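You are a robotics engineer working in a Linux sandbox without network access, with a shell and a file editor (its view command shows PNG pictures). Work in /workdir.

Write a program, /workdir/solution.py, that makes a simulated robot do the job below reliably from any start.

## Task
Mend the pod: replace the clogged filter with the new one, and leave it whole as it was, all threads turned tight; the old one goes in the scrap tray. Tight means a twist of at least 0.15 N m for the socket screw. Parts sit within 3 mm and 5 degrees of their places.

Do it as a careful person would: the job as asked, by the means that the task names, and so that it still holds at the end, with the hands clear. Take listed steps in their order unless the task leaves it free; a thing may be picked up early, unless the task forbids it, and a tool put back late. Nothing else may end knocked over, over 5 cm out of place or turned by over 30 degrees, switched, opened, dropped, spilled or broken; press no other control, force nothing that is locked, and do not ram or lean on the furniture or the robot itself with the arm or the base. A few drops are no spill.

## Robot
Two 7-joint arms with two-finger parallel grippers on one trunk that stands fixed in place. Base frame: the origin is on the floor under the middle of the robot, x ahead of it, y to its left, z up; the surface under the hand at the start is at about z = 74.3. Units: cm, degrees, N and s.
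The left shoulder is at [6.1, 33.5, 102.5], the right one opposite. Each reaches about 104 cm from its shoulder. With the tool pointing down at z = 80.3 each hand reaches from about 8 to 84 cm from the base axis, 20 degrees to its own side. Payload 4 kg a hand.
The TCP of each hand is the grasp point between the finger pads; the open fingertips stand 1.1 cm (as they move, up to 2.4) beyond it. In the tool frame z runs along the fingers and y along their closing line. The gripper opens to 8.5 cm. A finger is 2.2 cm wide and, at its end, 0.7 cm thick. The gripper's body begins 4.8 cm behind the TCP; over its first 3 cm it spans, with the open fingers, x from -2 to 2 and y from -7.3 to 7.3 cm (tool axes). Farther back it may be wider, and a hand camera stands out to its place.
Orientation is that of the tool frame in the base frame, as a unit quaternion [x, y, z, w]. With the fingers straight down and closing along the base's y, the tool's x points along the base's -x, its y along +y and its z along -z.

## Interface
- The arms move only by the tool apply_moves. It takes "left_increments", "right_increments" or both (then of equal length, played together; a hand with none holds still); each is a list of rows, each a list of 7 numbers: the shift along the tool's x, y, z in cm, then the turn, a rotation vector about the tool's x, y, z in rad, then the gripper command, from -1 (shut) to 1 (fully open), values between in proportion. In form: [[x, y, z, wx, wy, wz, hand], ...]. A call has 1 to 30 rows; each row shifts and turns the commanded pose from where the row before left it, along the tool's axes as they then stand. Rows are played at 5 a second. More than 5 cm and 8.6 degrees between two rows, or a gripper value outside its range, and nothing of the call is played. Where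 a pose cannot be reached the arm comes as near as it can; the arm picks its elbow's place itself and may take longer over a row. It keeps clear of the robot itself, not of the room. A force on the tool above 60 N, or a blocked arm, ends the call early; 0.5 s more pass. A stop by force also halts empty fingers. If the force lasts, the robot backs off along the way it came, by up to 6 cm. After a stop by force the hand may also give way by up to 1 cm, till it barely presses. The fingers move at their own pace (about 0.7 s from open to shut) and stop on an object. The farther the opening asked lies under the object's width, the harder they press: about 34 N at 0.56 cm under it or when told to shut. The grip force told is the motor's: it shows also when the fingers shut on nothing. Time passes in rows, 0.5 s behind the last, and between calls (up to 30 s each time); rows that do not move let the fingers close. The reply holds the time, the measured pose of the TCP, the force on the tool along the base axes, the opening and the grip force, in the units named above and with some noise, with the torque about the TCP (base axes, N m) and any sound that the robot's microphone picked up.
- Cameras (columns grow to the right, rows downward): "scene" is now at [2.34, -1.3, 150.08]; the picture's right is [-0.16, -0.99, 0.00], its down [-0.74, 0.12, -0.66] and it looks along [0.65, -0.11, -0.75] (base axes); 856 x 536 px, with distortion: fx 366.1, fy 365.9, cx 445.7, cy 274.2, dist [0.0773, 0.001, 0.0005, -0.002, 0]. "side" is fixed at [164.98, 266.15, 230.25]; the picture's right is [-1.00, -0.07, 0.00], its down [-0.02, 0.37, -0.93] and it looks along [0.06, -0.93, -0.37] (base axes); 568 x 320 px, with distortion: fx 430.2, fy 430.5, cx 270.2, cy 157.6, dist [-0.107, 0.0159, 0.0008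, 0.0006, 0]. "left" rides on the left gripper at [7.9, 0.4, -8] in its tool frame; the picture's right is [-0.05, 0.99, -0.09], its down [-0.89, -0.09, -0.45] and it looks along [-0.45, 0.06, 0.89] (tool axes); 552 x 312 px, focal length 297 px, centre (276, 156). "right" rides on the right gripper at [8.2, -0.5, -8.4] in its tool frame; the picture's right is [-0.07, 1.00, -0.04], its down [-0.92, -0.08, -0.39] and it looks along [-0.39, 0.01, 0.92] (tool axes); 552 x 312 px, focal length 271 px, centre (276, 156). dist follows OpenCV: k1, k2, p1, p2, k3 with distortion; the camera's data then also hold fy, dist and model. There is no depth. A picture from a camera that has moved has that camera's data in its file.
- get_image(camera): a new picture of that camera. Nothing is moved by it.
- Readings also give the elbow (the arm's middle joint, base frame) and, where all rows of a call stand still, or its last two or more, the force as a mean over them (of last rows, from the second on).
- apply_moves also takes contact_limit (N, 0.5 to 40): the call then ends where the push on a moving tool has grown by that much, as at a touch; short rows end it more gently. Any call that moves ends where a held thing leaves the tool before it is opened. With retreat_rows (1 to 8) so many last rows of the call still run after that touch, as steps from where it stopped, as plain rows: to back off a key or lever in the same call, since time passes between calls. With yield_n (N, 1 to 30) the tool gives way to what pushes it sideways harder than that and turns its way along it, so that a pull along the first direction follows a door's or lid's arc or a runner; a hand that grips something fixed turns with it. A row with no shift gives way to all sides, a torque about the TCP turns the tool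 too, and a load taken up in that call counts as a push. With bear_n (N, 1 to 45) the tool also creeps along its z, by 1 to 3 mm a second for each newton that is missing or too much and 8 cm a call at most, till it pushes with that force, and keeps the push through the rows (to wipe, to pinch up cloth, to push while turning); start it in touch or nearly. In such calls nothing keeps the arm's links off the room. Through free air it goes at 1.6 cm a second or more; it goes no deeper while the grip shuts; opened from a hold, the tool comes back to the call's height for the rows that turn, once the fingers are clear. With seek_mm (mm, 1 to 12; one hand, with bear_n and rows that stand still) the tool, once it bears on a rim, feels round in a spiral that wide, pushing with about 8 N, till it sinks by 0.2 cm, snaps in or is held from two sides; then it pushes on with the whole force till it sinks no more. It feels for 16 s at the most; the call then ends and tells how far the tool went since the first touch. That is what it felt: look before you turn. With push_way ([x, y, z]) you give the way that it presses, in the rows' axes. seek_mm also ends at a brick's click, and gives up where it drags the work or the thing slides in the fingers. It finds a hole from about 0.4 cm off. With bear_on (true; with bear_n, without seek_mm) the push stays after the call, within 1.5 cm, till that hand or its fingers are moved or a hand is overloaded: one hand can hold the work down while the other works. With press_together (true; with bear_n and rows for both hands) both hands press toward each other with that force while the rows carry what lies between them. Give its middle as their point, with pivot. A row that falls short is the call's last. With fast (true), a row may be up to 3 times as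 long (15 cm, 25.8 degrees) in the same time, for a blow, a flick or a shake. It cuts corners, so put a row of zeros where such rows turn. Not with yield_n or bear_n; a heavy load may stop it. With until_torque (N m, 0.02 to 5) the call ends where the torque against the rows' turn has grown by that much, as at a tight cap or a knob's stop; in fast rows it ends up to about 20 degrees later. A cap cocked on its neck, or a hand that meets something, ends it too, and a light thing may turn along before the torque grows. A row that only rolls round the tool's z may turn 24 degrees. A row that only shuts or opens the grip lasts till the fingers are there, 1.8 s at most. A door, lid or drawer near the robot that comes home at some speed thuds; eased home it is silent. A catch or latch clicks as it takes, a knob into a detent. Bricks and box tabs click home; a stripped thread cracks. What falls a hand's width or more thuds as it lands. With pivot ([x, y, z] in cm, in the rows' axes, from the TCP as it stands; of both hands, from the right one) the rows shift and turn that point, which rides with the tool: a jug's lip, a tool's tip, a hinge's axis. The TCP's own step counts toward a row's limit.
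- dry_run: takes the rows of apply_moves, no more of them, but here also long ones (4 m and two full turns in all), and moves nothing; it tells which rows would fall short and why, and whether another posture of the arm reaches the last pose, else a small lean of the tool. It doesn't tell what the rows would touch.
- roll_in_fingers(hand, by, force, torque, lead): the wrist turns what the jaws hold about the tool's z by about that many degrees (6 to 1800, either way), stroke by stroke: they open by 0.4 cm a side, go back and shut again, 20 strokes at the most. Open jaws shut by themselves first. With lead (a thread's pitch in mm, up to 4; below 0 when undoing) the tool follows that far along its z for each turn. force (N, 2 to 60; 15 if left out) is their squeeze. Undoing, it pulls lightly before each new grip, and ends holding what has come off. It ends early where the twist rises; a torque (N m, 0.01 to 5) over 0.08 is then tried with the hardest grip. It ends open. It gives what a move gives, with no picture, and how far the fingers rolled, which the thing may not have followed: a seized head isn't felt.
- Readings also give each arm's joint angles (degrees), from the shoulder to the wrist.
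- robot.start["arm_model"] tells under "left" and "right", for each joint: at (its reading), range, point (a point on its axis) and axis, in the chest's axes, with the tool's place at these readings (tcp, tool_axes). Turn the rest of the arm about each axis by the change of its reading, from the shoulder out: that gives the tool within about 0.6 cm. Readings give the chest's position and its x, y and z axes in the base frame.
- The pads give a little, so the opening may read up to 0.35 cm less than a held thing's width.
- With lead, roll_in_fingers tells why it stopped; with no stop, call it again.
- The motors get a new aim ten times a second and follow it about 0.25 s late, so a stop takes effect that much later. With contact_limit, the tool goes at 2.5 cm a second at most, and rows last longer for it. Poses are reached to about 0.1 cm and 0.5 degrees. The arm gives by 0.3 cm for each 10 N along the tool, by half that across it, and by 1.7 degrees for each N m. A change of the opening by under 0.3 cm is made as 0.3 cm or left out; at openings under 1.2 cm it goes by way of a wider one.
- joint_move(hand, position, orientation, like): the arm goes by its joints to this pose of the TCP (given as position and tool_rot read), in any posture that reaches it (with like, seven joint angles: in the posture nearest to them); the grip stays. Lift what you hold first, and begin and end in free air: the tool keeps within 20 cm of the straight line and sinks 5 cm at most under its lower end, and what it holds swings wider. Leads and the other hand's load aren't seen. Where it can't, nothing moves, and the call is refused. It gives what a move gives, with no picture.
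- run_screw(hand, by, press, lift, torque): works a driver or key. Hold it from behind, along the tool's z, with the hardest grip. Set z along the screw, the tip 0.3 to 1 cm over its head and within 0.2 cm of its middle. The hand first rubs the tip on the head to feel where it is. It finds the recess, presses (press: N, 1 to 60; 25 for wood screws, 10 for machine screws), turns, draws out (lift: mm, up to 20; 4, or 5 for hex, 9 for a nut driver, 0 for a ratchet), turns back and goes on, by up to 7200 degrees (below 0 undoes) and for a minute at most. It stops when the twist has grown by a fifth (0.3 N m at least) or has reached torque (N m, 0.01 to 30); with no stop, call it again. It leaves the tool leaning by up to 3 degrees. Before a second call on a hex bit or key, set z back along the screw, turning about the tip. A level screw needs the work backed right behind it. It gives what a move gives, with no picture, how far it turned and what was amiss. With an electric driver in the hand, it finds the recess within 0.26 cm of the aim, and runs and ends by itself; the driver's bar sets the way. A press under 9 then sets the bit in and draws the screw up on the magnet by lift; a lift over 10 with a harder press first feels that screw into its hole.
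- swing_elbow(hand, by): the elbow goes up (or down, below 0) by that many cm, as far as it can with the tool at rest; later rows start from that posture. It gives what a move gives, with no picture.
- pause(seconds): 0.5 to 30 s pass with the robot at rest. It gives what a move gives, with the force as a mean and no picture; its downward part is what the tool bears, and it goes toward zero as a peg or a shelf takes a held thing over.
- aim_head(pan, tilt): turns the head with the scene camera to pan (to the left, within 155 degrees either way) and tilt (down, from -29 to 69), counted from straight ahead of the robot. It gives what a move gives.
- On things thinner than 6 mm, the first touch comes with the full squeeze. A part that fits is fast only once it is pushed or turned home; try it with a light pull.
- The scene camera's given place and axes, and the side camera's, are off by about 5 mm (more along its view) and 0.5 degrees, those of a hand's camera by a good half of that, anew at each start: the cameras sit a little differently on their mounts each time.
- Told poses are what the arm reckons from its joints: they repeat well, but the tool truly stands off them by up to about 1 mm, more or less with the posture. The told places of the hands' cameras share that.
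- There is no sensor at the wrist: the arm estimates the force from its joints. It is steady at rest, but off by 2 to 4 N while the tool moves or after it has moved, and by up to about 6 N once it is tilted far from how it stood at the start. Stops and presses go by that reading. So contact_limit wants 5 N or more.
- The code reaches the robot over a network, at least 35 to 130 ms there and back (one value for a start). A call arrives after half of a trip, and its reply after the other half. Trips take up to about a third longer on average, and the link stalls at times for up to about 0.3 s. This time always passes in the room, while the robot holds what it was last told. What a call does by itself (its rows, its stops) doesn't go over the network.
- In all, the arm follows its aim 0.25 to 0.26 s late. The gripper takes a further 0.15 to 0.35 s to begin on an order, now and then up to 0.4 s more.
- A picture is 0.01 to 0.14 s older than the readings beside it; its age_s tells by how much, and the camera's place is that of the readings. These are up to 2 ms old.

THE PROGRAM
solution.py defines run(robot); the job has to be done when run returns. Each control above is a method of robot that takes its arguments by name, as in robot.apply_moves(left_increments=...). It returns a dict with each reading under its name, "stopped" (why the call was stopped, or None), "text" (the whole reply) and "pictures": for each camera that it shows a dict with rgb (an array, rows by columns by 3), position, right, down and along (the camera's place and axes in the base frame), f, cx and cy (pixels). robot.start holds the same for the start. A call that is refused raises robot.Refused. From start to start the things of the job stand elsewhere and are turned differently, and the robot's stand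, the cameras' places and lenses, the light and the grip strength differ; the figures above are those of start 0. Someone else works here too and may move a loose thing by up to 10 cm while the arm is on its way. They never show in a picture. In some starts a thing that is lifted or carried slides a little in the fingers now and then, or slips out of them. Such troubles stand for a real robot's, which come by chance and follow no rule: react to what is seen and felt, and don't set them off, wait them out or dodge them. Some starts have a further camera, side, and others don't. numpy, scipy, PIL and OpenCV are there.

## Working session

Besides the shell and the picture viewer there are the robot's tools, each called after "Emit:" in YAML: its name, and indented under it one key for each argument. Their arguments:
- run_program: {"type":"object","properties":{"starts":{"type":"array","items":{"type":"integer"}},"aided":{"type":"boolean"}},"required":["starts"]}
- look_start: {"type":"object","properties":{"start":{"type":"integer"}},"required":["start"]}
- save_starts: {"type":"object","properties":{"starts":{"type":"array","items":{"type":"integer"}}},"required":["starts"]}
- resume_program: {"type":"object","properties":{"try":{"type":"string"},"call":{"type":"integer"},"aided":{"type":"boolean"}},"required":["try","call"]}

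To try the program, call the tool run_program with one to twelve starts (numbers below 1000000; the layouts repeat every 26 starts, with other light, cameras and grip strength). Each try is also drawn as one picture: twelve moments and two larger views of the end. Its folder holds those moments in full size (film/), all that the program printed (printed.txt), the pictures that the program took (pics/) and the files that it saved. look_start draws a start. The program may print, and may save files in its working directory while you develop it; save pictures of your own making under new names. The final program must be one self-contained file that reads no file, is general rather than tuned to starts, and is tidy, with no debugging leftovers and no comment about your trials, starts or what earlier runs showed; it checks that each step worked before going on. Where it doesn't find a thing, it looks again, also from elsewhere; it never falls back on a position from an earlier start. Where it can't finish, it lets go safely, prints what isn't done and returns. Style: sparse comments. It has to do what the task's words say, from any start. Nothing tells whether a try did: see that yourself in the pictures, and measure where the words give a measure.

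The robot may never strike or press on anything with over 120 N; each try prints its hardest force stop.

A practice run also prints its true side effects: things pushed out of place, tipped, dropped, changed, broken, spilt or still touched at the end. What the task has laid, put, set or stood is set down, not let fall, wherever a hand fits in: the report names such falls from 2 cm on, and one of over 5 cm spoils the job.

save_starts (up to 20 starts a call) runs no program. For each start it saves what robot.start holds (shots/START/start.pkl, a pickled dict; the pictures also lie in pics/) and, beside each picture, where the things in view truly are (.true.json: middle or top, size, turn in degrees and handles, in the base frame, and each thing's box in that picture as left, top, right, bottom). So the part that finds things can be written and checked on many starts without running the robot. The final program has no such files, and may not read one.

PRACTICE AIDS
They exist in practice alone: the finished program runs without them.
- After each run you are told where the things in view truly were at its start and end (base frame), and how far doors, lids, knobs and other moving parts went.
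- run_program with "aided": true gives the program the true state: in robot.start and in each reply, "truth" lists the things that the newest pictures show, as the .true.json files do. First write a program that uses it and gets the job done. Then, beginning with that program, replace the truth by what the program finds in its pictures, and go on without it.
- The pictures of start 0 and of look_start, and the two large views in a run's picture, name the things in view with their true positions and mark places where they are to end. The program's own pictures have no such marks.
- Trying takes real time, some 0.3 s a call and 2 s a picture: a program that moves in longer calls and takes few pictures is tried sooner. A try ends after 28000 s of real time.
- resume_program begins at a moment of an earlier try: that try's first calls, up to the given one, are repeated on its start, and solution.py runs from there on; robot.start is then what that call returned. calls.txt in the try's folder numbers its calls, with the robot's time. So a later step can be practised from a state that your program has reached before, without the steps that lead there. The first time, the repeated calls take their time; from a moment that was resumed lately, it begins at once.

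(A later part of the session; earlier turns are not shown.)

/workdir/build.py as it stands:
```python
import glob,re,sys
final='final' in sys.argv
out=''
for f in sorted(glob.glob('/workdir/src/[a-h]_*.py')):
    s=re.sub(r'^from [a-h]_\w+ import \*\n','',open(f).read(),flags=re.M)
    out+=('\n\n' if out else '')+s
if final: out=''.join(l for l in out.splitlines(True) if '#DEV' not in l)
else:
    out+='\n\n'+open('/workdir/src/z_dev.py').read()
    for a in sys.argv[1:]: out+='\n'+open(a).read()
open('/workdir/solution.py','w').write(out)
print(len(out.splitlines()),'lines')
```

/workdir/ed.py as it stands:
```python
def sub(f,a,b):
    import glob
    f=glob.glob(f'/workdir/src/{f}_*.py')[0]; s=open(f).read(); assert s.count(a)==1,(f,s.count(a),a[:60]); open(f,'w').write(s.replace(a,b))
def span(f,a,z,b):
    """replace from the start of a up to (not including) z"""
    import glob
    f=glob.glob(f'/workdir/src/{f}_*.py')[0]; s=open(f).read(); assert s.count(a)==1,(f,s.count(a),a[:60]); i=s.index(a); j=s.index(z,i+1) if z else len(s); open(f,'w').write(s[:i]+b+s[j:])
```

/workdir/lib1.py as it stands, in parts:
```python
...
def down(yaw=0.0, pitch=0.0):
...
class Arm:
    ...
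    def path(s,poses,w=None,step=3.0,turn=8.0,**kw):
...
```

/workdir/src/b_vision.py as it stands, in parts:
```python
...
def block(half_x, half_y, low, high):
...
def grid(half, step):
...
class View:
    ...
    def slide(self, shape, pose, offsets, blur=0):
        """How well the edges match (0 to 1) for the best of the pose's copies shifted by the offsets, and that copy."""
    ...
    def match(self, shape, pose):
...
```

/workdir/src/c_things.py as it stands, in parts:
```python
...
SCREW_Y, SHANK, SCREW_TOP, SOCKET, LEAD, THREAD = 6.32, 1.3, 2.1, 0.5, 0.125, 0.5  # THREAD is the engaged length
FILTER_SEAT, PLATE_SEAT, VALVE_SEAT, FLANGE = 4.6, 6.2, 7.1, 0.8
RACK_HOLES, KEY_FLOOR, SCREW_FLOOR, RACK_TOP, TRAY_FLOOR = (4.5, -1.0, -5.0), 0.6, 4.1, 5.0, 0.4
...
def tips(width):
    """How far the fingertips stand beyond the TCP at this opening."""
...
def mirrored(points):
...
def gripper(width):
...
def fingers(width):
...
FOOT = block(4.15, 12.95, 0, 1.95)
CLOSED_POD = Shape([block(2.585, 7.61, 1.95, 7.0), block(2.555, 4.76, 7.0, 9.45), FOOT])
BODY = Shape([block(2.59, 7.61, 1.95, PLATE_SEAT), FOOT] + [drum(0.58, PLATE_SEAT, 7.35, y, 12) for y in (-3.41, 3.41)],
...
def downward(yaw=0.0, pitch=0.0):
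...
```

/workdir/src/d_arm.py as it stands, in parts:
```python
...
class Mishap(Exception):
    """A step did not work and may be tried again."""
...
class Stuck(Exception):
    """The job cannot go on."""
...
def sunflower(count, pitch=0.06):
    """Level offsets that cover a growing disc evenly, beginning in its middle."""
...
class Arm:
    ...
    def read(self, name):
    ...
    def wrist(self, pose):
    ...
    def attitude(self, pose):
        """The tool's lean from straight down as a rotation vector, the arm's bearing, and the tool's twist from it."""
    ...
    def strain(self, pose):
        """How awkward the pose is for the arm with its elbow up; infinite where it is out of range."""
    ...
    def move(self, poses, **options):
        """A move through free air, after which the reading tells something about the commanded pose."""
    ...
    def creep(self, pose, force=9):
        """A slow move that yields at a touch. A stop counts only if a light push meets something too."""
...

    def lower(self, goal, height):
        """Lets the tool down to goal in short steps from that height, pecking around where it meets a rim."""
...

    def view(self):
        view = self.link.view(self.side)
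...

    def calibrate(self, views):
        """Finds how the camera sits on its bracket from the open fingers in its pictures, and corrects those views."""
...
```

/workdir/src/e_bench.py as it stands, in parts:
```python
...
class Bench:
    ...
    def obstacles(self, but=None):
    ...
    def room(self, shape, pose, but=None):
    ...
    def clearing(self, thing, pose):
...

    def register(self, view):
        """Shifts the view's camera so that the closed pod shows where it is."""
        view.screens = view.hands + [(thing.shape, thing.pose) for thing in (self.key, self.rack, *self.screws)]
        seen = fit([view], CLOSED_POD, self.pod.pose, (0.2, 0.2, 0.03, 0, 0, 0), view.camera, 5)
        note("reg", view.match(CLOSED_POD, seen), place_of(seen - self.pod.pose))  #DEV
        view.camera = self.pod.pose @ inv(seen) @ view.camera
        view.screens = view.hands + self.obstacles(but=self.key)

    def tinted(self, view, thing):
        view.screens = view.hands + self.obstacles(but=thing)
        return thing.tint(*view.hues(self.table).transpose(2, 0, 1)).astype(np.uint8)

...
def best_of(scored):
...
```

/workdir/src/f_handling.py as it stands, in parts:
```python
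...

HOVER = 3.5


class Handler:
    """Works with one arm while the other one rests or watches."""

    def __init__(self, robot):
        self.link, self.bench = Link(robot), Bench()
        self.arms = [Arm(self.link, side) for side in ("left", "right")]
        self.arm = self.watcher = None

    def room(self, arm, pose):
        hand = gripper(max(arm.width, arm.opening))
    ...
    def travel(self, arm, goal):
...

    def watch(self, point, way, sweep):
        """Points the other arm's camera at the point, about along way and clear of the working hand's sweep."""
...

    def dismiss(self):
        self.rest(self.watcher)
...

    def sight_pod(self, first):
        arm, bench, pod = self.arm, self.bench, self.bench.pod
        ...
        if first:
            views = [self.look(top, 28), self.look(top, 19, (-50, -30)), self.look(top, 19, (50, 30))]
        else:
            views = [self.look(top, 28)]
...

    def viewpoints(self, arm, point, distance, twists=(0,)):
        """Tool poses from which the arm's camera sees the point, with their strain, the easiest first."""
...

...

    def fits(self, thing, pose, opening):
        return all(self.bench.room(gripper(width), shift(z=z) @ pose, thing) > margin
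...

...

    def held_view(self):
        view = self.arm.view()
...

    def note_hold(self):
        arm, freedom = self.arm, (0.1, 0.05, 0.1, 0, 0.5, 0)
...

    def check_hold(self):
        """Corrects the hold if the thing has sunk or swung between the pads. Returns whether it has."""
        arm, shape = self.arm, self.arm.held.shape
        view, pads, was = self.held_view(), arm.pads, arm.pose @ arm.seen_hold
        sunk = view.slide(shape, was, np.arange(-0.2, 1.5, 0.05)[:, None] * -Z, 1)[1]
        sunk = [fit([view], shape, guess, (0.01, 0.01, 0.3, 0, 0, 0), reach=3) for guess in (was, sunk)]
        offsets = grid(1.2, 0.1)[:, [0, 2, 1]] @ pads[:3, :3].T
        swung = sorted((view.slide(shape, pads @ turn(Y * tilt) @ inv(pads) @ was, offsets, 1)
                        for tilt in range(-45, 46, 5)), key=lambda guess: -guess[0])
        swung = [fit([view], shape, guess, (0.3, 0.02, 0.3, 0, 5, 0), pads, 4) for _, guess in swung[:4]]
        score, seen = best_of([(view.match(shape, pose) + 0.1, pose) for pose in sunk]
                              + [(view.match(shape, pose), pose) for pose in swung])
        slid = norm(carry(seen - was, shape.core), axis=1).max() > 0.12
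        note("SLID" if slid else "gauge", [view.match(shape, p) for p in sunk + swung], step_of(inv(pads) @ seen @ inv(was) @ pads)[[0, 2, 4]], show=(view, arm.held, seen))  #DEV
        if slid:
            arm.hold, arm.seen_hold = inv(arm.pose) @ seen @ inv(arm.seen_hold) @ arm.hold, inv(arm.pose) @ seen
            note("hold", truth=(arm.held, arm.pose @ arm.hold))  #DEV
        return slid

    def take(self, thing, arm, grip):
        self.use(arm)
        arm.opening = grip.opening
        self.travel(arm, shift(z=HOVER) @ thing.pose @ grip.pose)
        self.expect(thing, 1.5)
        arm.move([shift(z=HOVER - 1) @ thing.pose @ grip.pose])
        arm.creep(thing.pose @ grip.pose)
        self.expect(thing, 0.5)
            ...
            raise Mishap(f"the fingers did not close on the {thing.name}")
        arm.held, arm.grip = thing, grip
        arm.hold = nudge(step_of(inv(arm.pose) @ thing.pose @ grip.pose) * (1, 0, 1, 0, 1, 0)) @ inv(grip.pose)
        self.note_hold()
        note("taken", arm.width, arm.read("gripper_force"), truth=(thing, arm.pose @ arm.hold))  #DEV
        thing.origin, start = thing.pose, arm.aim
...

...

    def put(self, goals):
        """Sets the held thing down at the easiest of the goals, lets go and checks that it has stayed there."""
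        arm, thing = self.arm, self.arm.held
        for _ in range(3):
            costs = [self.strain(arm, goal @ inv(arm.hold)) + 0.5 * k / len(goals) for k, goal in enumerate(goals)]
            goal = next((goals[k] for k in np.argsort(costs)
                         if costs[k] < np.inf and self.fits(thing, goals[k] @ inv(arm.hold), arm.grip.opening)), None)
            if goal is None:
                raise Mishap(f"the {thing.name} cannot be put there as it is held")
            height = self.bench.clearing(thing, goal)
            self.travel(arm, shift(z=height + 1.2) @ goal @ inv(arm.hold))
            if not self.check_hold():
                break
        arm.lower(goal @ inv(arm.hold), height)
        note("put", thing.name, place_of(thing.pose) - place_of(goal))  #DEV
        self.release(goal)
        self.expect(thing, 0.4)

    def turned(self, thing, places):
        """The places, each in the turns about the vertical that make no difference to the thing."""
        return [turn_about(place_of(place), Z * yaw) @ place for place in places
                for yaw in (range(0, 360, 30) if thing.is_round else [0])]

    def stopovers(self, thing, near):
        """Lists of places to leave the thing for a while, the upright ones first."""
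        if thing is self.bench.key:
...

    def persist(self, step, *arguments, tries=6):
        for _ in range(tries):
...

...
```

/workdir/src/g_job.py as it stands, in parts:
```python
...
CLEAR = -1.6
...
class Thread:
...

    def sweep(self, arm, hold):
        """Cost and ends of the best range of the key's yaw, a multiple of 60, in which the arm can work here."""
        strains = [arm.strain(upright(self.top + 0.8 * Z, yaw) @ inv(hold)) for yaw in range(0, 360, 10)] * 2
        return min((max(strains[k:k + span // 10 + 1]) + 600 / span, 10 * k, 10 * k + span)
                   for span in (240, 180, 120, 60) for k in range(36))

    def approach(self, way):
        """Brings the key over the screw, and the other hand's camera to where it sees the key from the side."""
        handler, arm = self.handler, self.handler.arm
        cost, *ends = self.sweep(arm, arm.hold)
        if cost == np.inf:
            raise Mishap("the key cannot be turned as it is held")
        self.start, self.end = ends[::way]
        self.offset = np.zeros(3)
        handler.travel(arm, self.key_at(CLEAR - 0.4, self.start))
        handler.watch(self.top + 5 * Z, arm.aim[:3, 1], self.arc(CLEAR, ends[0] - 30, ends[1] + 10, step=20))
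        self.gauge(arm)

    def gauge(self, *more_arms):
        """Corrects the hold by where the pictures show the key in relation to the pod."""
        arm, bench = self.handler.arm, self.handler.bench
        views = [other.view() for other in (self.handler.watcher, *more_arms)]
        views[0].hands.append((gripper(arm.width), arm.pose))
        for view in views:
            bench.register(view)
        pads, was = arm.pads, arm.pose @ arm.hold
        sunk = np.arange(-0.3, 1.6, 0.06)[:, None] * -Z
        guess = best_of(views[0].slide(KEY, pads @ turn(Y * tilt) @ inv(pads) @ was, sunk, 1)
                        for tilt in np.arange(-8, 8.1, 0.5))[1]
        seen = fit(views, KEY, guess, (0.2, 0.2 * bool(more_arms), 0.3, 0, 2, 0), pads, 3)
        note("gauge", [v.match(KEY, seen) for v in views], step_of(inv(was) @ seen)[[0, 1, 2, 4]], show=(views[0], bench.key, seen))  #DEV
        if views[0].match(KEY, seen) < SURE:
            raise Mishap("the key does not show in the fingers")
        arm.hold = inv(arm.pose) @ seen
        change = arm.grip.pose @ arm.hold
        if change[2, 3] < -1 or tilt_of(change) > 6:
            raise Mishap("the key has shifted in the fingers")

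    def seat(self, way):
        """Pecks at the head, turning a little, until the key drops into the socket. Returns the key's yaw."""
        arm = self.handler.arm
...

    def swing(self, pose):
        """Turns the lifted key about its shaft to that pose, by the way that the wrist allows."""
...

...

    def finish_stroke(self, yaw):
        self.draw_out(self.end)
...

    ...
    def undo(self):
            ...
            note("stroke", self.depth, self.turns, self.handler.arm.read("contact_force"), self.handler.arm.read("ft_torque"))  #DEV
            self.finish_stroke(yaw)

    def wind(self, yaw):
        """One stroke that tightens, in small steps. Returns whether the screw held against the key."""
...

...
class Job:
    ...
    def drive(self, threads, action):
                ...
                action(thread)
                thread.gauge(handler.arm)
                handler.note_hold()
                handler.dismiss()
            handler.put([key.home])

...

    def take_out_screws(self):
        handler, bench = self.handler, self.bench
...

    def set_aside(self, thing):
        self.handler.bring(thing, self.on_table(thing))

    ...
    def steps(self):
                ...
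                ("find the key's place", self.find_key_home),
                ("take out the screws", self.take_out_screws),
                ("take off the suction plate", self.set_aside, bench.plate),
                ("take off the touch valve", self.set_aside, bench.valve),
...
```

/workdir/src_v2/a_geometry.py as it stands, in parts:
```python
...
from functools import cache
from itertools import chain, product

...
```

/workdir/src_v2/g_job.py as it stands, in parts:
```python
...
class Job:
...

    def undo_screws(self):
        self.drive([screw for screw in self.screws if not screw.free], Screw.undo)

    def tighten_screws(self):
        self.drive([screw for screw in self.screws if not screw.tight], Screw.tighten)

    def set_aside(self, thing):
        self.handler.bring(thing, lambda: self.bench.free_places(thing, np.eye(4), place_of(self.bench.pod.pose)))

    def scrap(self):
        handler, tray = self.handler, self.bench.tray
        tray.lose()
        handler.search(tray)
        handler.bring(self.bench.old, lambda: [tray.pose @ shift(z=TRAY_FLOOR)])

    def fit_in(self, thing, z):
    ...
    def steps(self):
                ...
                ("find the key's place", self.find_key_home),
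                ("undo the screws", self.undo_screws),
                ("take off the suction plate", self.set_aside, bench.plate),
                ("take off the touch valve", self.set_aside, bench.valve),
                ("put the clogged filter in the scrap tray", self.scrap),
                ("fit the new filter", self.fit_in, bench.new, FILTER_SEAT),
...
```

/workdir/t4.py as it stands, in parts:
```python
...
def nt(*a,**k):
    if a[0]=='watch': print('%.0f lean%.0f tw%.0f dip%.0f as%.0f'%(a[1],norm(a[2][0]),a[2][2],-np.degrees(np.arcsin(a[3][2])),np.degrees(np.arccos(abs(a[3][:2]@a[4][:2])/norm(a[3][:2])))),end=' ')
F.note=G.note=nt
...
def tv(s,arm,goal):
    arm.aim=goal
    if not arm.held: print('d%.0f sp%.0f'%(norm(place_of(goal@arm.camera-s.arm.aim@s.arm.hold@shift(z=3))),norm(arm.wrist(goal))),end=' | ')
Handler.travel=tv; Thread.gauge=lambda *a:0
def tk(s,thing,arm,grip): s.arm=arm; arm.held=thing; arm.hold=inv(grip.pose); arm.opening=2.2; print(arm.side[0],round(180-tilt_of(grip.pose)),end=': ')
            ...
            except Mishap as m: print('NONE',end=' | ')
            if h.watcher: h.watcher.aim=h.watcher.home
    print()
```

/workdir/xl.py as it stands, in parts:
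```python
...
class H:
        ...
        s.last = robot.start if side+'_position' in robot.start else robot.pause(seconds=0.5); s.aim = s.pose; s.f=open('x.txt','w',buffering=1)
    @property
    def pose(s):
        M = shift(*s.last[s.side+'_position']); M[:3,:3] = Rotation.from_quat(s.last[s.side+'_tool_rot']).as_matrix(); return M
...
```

View /workdir/pics/a.png

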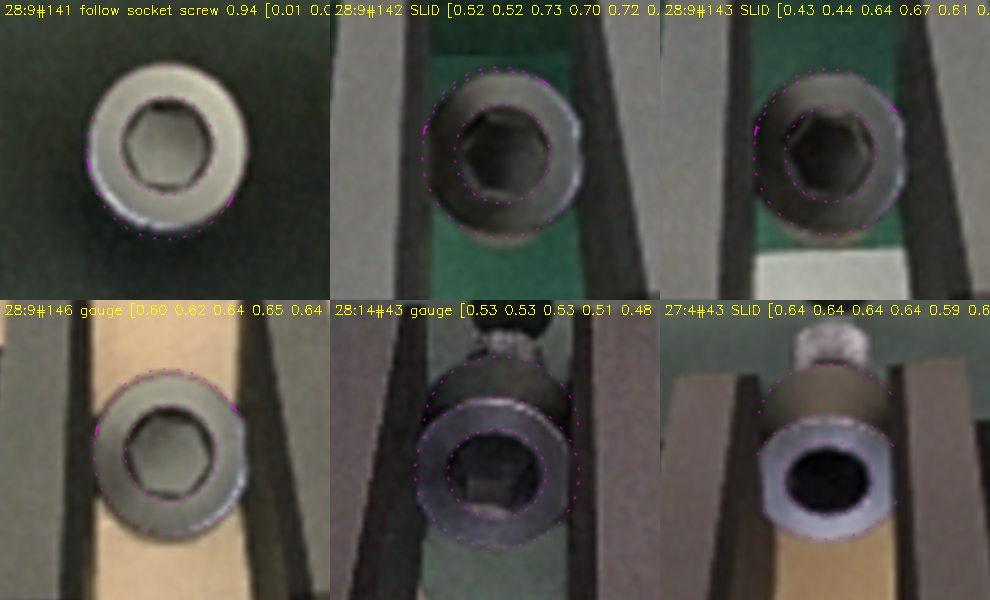

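```bash
cd /workdir && cp -r src src_v3 && cat > /tmp/e2.py <<'EOF'
import sys; sys.path.insert(0,'/workdir')
from ed import *
span('d', '    def lower(self, goal, height):', '    def view(self):', '''    def feel(self, pose):
        """Lets the tool down until it bears, and lifts it again. Returns how far above the pose it bore."""
        for height in np.arange(0.5, -1.3, -0.25):
            self.play([shift(z=height) @ pose], stride=0.6)
            left = self.pose[2, 3] - pose[2, 3]
            if left - height > 0.3:
                self.play([shift(z=2.5) @ pose], stride=1)
                note("felt", left, self.read("contact_force"))  #DEV
                return left
        raise Mishap(f"the {self.side} hand did not touch the pod")

    def lower(self, goal, height, pecks=slice(1)):
        """Lets the tool down to goal in short steps from that height. Returns whether it got there.

        Where it meets a rim it pecks around, most widely along the pads, where a held thing can have shifted.
        """
        likely = sorted(sunflower(200, 0.075), key=lambda offset: np.hypot(norm(offset), 1.5 * offset @ goal[:3, 1]))
        self.creep(shift(z=height) @ goal)
        for offset in likely[pecks]:
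            self.play([shift(*offset + height * Z) @ goal])
            left = height
            while left - height < 0.3:
                height = max(height - 0.45, -0.25)
                self.play([shift(*offset + height * Z) @ goal])
                left = self.pose[2, 3] - goal[2, 3]
                if left < 0.22 and height < -0.1:
                    return True
            note("rim", left, offset)  #DEV
            height = left + 0.15
            self.play([shift(*offset + (height + 0.2) * Z) @ goal])
        return False

''')
span('e', '    def register(self, view):', '    def tinted(', '''    def register(self, view):
        """Shifts the view's camera so that the closed pod or the rack, whichever is under the key, shows where it is."""
        shape, pose = min((CLOSED_POD, self.pod.pose), (RACK, self.rack.pose),
                          key=lambda base: norm(place_of(base[1] - self.key.pose)))
        view.screens = view.hands + [(KEY, self.key.pose)]
        seen = fit([view], shape, pose, (0.2, 0.2, 0.03, 0, 0, 0), view.camera, 5)
        note("reg", view.match(shape, seen), place_of(seen - pose))  #DEV
        view.camera = pose @ inv(seen) @ view.camera
        view.screens = view.hands + self.obstacles(but=self.key)

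''')
span('f', '    def watch(self, point, way, sweep):', '    def dismiss(self):', '''    def watch(self, point, sweep):
        """Aims the other hand's camera at the point from its own side, best along the working hand's closing line."""
        arm = next(other for other in self.arms if other is not self.arm)
        across = np.cross(Z, point - self.arm.shoulder)
        across *= np.sign(arm.shoulder[1]) / norm(across)
        options = []
        for heading, dip, roll, distance in product(range(-135, 136, 15), (15, 25, 35), AROUND, (24, 28, 32)):
            camera = upright(point, heading) @ turn(Y * (90 + dip)) @ turn(Z * roll) @ shift(0, 2.5, -distance)
            pose = camera @ inv(arm.camera)
            if (arm.shoulder + arm.wrist(pose) - point) @ across > 16:
                aside = wrap(heading - yaw_of(self.arm.aim) - 90, 180)
                options.append((arm.strain(pose) / 2 + (aside / 30) ** 2 + (dip / 25) ** 2 + distance / 4, pose))
        swept = [(gripper(self.arm.width), pose) for pose in sweep]
        for cost, pose in sorted(options, key=lambda option: option[0]):
            if cost < np.inf and self.room(arm, pose) > 3 and gap(gripper(WIDE), pose, swept) > 3:
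                note("watch", cost, arm.attitude(pose), (pose @ arm.camera)[:3, 2], self.arm.aim[:3, 1])  #DEV
                self.watcher = arm
                return self.travel(arm, pose)
        raise Mishap("there is no place to watch from")

    def gauge(self):
        """Corrects the hold of the key by the pictures of both hands. Returns how far that moves its tip."""
        arm, bench = self.arm, self.bench
        views = [self.watcher.view(), arm.view()]
        views[0].hands.append((gripper(arm.width), arm.pose))
        for view in views:
            bench.register(view)
        pads, was = arm.pads, arm.pose @ arm.hold
        sunk = np.arange(-1, 1.6, 0.06)[:, None] * -Z
        guesses = sorted((views[0].slide(KEY, pads @ turn(Y * tilt) @ inv(pads) @ was, sunk, 1)
                          for tilt in np.arange(-15, 15.1, 0.5)), key=lambda guess: -guess[0])
        fits = [fit(views, KEY, guess, (0.2, 0.1, 0.3, 0, 2, 0), pads, 3) for _, guess in guesses[:5]]
        score, seen = best_of((np.mean([view.match(KEY, pose) for view in views]), pose) for pose in fits)
        note("gauge", [v.match(KEY, seen) for v in views], step_of(inv(was) @ seen)[[0, 1, 2, 4]], show=(views[0], bench.key, seen))  #DEV
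        if views[0].match(KEY, seen) < SURE:
            raise Mishap("the key does not show in the fingers")
        arm.hold = inv(arm.pose) @ seen
        return norm(place_of(seen - was))

''')
span('f', '    def sight_pod(self, first):', '    def viewpoints(', '''    def feel_pod(self):
        """Touches the pod's top with the shut fingers. Returns how much higher it is than thought."""
        arm = self.arm
        point = carry(self.bench.pod.pose, (0, 2.8 * np.sign(arm.shoulder[1]), POD_TOP))
        pose = min((upright(point) @ downward(yaw, pitch) @ shift(z=-tips(0)) for yaw in AROUND for pitch in LEANS),
                   key=lambda pose: self.strain(arm, pose))
        corners = mirrored((x, 0, z + tips(0) - tips(WIDE)) for x, z in PAD_OUTLINE)
        pose = shift(z=point[2] - carry(pose, corners)[:, 2].min()) @ pose
        arm.opening = 0.0
        self.travel(arm, shift(z=2.5) @ pose)
        note("feel", tilt_of(pose))  #DEV
        return arm.feel(pose)

    def sight_pod(self, first):
        """Measures the pod's pose with the first arm, and with the second one how far the two disagree."""
        arm, bench, pod = self.arm, self.bench, self.bench.pod
        top = carry(pod.pose, 7.5 * Z)
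        views = [self.look(top, 28), self.look(top, 19, (-50, -30)), self.look(top, 19, (50, 30))]
        arm.calibrate(views)
        for view in views:
            view.screens = view.hands + bench.obstacles(but=pod)
        offsets = np.concatenate([grid(3, 0.2) + z * Z for z in (-1, 0, 1)])
        pose = views[0].slide(pod.shape, pod.pose, offsets, 2)[1]
        pose = fit(views[:1], pod.shape, pose, (1, 1, 1, 0, 0, 3), reach=8)
        pose = fit(views, pod.shape, pose, (1, 1, 1, 0, 0, 3))
        note("pod", step_of(pose), [view.match(pod.shape, pose) for view in views], show=(views[-1], pod, pose))  #DEV
        if min(view.match(pod.shape, pose) for view in views) < SURE:
            raise Stuck("the pod does not show where it was seen")
        if first:
            pod.pose = pose.copy()
        pose[2, 3] = pod.pose[2, 3] + self.feel_pod()
        pose = fit(views, pod.shape, pose, (1, 1, 0, 0, 0, 3))
        note("pod", step_of(pose), [view.match(pod.shape, pose) for view in views], show=(views[-1], pod, pose))  #DEV
        error = place_of(pose) - place_of(pod.pose)
        if first:
            pod.pose, bench.table = pose, pose[2, 3]
        else:
            arm.bias, arm.aim = -error, shift(*-error) @ arm.aim

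''')
sub('f', '''        views = [self.look(top, 28), self.look(top, 19, (-50, -30)), self.look(top, 19, (50, 30))]
''', '''        views = [self.look(top, 28)] + [self.look(top, 19, twists) for twists in ((-50, -30), (50, 30)) if first]
''')
sub('c', "FILTER_SEAT, PLATE_SEAT, VALVE_SEAT, FLANGE = 4.6, 6.2, 7.1, 0.8", "FILTER_SEAT, PLATE_SEAT, VALVE_SEAT, FLANGE, POD_TOP = 4.6, 6.2, 7.1, 0.8, 9.45")
sub('c', "block(2.555, 4.76, 7.0, 9.45)", "block(2.555, 4.76, 7.0, POD_TOP)")
span('f', '    def fits(self, thing, pose, opening):', '    def held_view(self):', '''    def cramp(self, thing, pose, opening):
        """How little room the fingers have at this pose and on their way down to it; infinite where they have none."""
        margins = (opening - 1.6, 0, 0.08), (opening + 0.4, 0, 0.15), (opening, 2, 0.5), (opening, HOVER, 0.5)
        if any(self.bench.room(gripper(width), shift(z=z) @ pose, thing) < margin for width, z, margin in margins):
            return np.inf
        return 12 * max(0, 0.45 - self.bench.room(gripper(opening), shift(z=0.5) @ pose, thing))

    def plan(self, thing, goals):
        """The easiest arm and grip for taking the thing to one of the goals, if there are any."""
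        options = []
        for arm, grip in product(self.arms, thing.grips):
            cost = self.strain(arm, thing.pose @ grip.pose) + 0.6 * (arm is not self.arm) + 2 * self.failed.count(id(grip))
            if cost < np.inf and (cost := cost + self.cramp(thing, thing.pose @ grip.pose, grip.opening)) < np.inf:
                options += [(cost + self.strain(arm, goal @ grip.pose) + 0.5 * k / len(goals), arm, grip, goal)
                            for k, goal in enumerate(goals)]
        best = cheapest(options, lambda _, grip, goal: self.cramp(thing, goal @ grip.pose, grip.opening))
        if best: arm, grip, goal = best; note("plan", thing.name, arm.side, *[np.r_[norm(a[0]), a[2]] for a in (arm.attitude(thing.pose @ grip.pose), arm.attitude(goal @ grip.pose))], place_of(goal))  #DEV
        return best and best[:2]

''')
sub('f', '''HOVER = 3.5

''', '''HOVER = 3.5


def cheapest(options, surcharge):
    """The best of the (cost, *choice) options, or None. The slow surcharge is reckoned only where it can matter."""
    least, best = np.inf, None
    for cost, *choice in sorted(options, key=lambda option: option[0])[:1500]:
        if cost < least and (total := cost + surcharge(*choice)) < least:
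            least, best = total, choice
    return best

''')
sub('f', '''        self.arm = self.watcher = None
''', '''        self.arm = self.watcher = None
        self.failed = []
''')
span('f', '    def note_hold(self):', '    def take(self, thing, arm, grip):', '''    def check_hold(self):
        """Corrects the hold if the thing has sunk or swung between the pads. Returns whether it has."""
        arm, shape = self.arm, self.arm.held.shape
        if arm.held is self.bench.key:
            if self.watcher is None:
                self.watch(carry(arm.held.pose, 3 * Z), [shift(z=z) @ arm.aim for z in (-6, -3, 0)])
            return self.gauge() > 0.3
        view, pads, was = self.held_view(), arm.pads, arm.pose @ arm.seen_hold
        sunk = view.slide(shape, was, np.arange(0.2, 1.5, 0.05)[:, None] * -Z, 1)[1]
        offsets = grid(1.2, 0.1)[:, [0, 2, 1]] @ pads[:3, :3].T
        swung = sorted((view.slide(shape, pads @ turn(Y * tilt) @ inv(pads) @ was, offsets, 1)
                        for tilt in range(-45, 46, 5)), key=lambda guess: -guess[0])
        fits = [(odds, fit([view], shape, guess, (give, 0.04, give, 0, swing, 0), pads, 3)) for odds, guess, give, swing
                in [(0.17, was, 0.05, 0.5), (0.1, sunk, 0.1, 2)] + [(0, guess, 0.3, 5) for _, guess in swung[:4]]]
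        _, seen = best_of((view.match(shape, pose) + odds, pose) for odds, pose in fits)
        slid = norm(carry(seen - was, shape.core), axis=1).max() > 0.12
        note("SLID" if slid else "gauge", [view.match(shape, p) for _, p in fits], step_of(inv(pads) @ seen @ inv(was) @ pads)[[0, 2, 4]], show=(view, arm.held, seen))  #DEV
        if slid:
            arm.hold, arm.seen_hold = inv(arm.pose) @ seen @ inv(arm.seen_hold) @ arm.hold, inv(arm.pose) @ seen
            note("hold", truth=(arm.held, arm.pose @ arm.hold))  #DEV
        return slid

''')
sub('f', '''        self.note_hold()
''', '''        seen = fit([self.held_view()], thing.shape, arm.pose @ arm.hold, (0.1, 0.05, 0.1, 0, 0.5, 0), arm.pads, 4)
        arm.seen_hold = inv(arm.pose) @ seen
''')
sub('f', '''        self.expect(thing, 1.5)
        arm.move([shift(z=HOVER - 1)''', '''        self.expect(thing, 1.5)
        self.failed.append(id(grip))
        arm.move([shift(z=HOVER - 1)''')
sub('f', '''        arm.held, arm.grip = thing, grip
''', '''        self.failed.pop()
        arm.held, arm.grip = thing, grip
''')
span('f', '    def put(self, goals):', '    def turned(', '''    def put(self, goals):
        """Sets the held thing down at the easiest of the goals, lets go and checks that it has stayed there."""
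        arm, thing, pecks = self.arm, self.arm.held, 0
        for _ in range(7):
            options = [(self.strain(arm, goal @ inv(arm.hold)) + 0.5 * k / len(goals), goal) for k, goal in enumerate(goals)]
            best = cheapest(options, lambda goal: self.cramp(thing, goal @ inv(arm.hold), arm.grip.opening))
            if best is None:
                raise Mishap(f"the {thing.name} cannot be put there as it is held")
            goal = best[0]
            height = self.bench.clearing(thing, goal)
            self.travel(arm, shift(z=height + 1.2) @ goal @ inv(arm.hold))
            if self.check_hold():
                pecks = 0
            elif pecks > (30 if height > 0.8 else 0):
                break
            elif arm.lower(goal @ inv(arm.hold), height, slice(pecks, 2 * pecks + 5)):
                note("put", thing.name, place_of(thing.pose) - place_of(goal))  #DEV
                self.release(goal)
                self.dismiss()
                return self.expect(thing, 0.4)
            else:
                pecks = 2 * pecks + 5
        raise Mishap(f"the {thing.name} did not go down into its place")

''')
span('g', '    def sweep(self, arm, hold):', '    def swing(self, pose):', '''    def sweep(self, arm, hold):
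        """Cost and ends of the best range of the key's yaw, a multiple of 60, in which the arm can work here."""
        strains = [arm.strain(upright(carry(self.mouth, (SCREW_TOP - CLEAR) * Z), yaw) @ inv(hold))
                   for yaw in range(0, 360, 10)] * 2
        return min((max(strains[k:k + span // 10 + 2]) + 600 / span, 10 * k + 5, 10 * k + 5 + span)
                   for span in (240, 180, 120, 60) for k in range(36))

    def approach(self, way):
        """Brings the key over the screw and the other hand's camera beside it, and feels the key's height."""
        handler, arm = self.handler, self.handler.arm
        cost, *ends = self.sweep(arm, arm.hold)
        if cost == np.inf:
            raise Mishap("the key cannot be turned as it is held")
        self.start, self.end = ends[::way]
        self.offset = np.zeros(3)
        handler.travel(arm, self.key_at(CLEAR, self.start))
        handler.watch(self.top + 5 * Z, self.arc(CLEAR, ends[0] - 30, ends[1] + 10, step=20))
        self.gauge()
        beside = -1.7 * handler.bench.pod.pose[:3, 0]
        arm.move([self.key_at(-0.6, self.start, beside)])
        self.offset[2] = arm.feel(self.key_at(SCREW_TOP - SHANK + self.rise, self.start, beside))
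        arm.move([self.key_at(CLEAR, self.start)])
        if self.gauge() > 0.25:
            self.offset[2] = 0

    def gauge(self):
        arm, moved = self.handler.arm, self.handler.gauge()
        change = arm.grip.pose @ arm.hold
        if change[2, 3] < -1 or tilt_of(change) > 6:
            raise Mishap("the key has shifted in the fingers")
        return moved

    def rub(self, yaw, angle, radius, aside):
        """Rubs the key on the head in a growing spiral while it turns by that angle, then presses it down."""
        poses = [self.key_at(0.3, yaw + angle * k / 24 + PLAY * np.sin(1.3 * k),
                             aside + radius * k / 24 * np.array([np.cos(0.9 * k), np.sin(0.9 * k), 0])) for k in range(25)]
        self.handler.arm.play(poses + [self.key_at(SOCKET + 0.05, yaw + angle, aside)], stride=0.5, until_torque=1.0)

    @property
    def seated(self):
        return self.depth > 0.6 * SOCKET

    def seat(self, way):
        """Gets the key into the socket, at the angle of its flats if that is known. Returns the key's yaw."""
        arm = self.handler.arm
        tries = [(self.flats, aside) for aside in sunflower(3, 0.1) if self.flats is not None]
        for flats, aside in tries + [(None, aside) for aside in sunflower(20, 0.075)]:
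            yaw = self.start if flats is None else self.start + way * (((flats - self.start) * way + 2) % 60 - 2)
            self.swing(self.key_at(CLEAR, yaw, aside))
            self.gauge()
            arm.move([self.key_at(-0.3, yaw, aside)])
            arm.play([self.key_at(SOCKET + 0.05, yaw, aside)], stride=0.5)
            first = self.depth  #DEV
            if not self.seated:
                angle, radius = (60 * way, 0.25) if flats is None else (0, 0.4)
                self.rub(yaw, angle, radius, aside)
                yaw += angle
            note("peck", flats is None, first, self.depth, aside[:2], self.offset)  #DEV
            if self.seated:
                self.offset[:2] += 0.7 * (self.handler.bench.key.pose[:2, 3] - self.top[:2] - self.offset[:2])
                return yaw
            self.draw_out(yaw)
        raise Mishap("the key does not go into the socket")

''')
span('g', '    def finish_stroke(self, yaw):', '    def wind(self, yaw):', '''    def finish_stroke(self, start, end):
        self.flats, self.turns = end, self.turns + (end - start) / 360
        self.screw.pose = self.seat_at(self.rise)
        self.draw_out(end)

    @property
    def free(self):
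        return self.turns > THREAD / LEAD + 0.02

    def undo(self):
        """Turns the screw just out of its thread, for a loose one can jam. It stays standing in the plate."""
        self.approach(UNDO)
        while not self.free:
            yaw = self.seat(UNDO)
            end = min(self.end, yaw + 360 * (THREAD / LEAD - self.turns) + 20)
            if not self.handler.arm.play(self.arc(SOCKET, yaw, end + PLAY), until_torque=2.0):
                raise Mishap("the key could not be turned")
            note("stroke", self.depth, self.turns, self.handler.arm.read("contact_force"), self.handler.arm.read("ft_torque"))  #DEV
            self.finish_stroke(yaw, end)

''')
sub('g', "        self.finish_stroke(yaw)\n", "        self.finish_stroke(yaw, self.end)\n")
sub('g', '''                thread.gauge(handler.arm)
                handler.note_hold()
''', '')
span('g', '    def take_out_screws(self):', '    def set_aside(', '''    def undo_screws(self):
        self.drive([thread for thread in self.threads if not thread.free], Thread.undo)

    def take_out_screw(self, thread):
        bench = self.bench
        self.undo_screws()
        holes = [bench.rack.pose @ shift(0, y, SCREW_FLOOR) for y in RACK_HOLES]
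        holes.sort(key=lambda hole: norm(place_of(hole - bench.key.home)))
        try:
            self.handler.bring(thread.screw, [holes[1 + self.threads.index(thread)]], self.on_table(thread.screw))
        except Fast:
            thread.turns -= 0.5
            raise

''')
sub('g', '''                ("take out the screws", self.take_out_screws),
''', '''                ("undo the screws", self.undo_screws),
                ("take out the first screw", self.take_out_screw, self.threads[0]),
                ("take out the second screw", self.take_out_screw, self.threads[1]),
''')
span('g', '''    @property
    def filled(self):''', '''    @property
    def rise(self):''', '')
sub('f', "def persist(self, step, *arguments, tries=6):", "def persist(self, step, *arguments, tries=10):")
sub('a', "from itertools import chain, product", "from itertools import product")
EOF
python3 /tmp/e2.py && python3 build.py && python3 -c "import solution" && python3 - <<'EOF'
s=open('/workdir/t4.py').read()
s=s.replace("Thread.gauge=lambda *a:0","Thread.gauge=lambda *a:0; Arm.feel=lambda *a:0; Arm.move=lambda s,P,**k:setattr(s,'aim',P[-1]); Handler.gauge=lambda *a:0")
s=s.replace("            if h.watcher: h.watcher.aim=h.watcher.home\n","            print('S%d'%abs(t.end-t.start),end=' ') if way<0 else 0\n            if h.watcher: h.watcher.aim=h.watcher.home\n    h.watcher=None; b.key.pose=shift(z=5.8)@b.rack.pose@shift(0,4.5,.6); h.arm.aim=b.key.pose@inv(h.arm.hold); h.check_hold()\n")
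s=s.replace("print('d%.0f sp%.0f'%(norm(place_of(goal@arm.camera-s.arm.aim@s.arm.hold@shift(z=3))),norm(arm.wrist(goal))),end=' | ')","print('d%.0f'%(norm(place_of(goal@arm.camera-s.arm.aim@s.arm.hold@shift(z=3)))),end='|')").replace("'%.0f lean%.0f tw%.0f dip%.0f as%.0f'%(a[1],norm(a[2][0]),a[2][2],-np.degrees(np.arcsin(a[3][2])),","'l%.0f tw%.0f as%.0f'%(norm(a[2][0]),a[2][2],")
open('/workdir/t4.py','w').write(s)
EOF
time python3 t4.py
```

```text
1596 lines
l 24: l51 tw124 as5 d28|l43 tw-54 as20 d32|S120 l51 tw-131 as30 d28|l53 tw-46 as30 d24|S60 l43 tw-94 as10 d28|
l 36: l51 tw130 as5 d28|l51 tw-86 as35 d28|S120 l41 tw-125 as30 d32|l53 tw-40 as30 d24|S60 l43 tw-89 as8 d28|
l 24: l51 tw145 as10 d28|l51 tw-96 as35 d28|S120 l51 tw-140 as20 d28|l51 tw-85 as5 d28|S60 l53 tw-97 as0 d28|
l 24: l51 tw135 as30 d28|l51 tw135 as30 d28|S180 l51 tw147 as10 d28|l51 tw-94 as35 d28|S120 l53 tw-108 as10 d28|
l 0: l74 tw-8 as25 d28|l56 tw112 as10 d28|S240 l74 tw-1 as15 d24|l51 tw137 as0 d28|S240 l53 tw-117 as14 d28|
l 0: l53 tw-34 as25 d32|l56 tw108 as10 d28|S240 l74 tw1 as15 d24|l51 tw132 as0 d28|S240 l53 tw-118 as9 d28|
real	0m4.495s
user	0m4.659s
sys	0m0.040s
```

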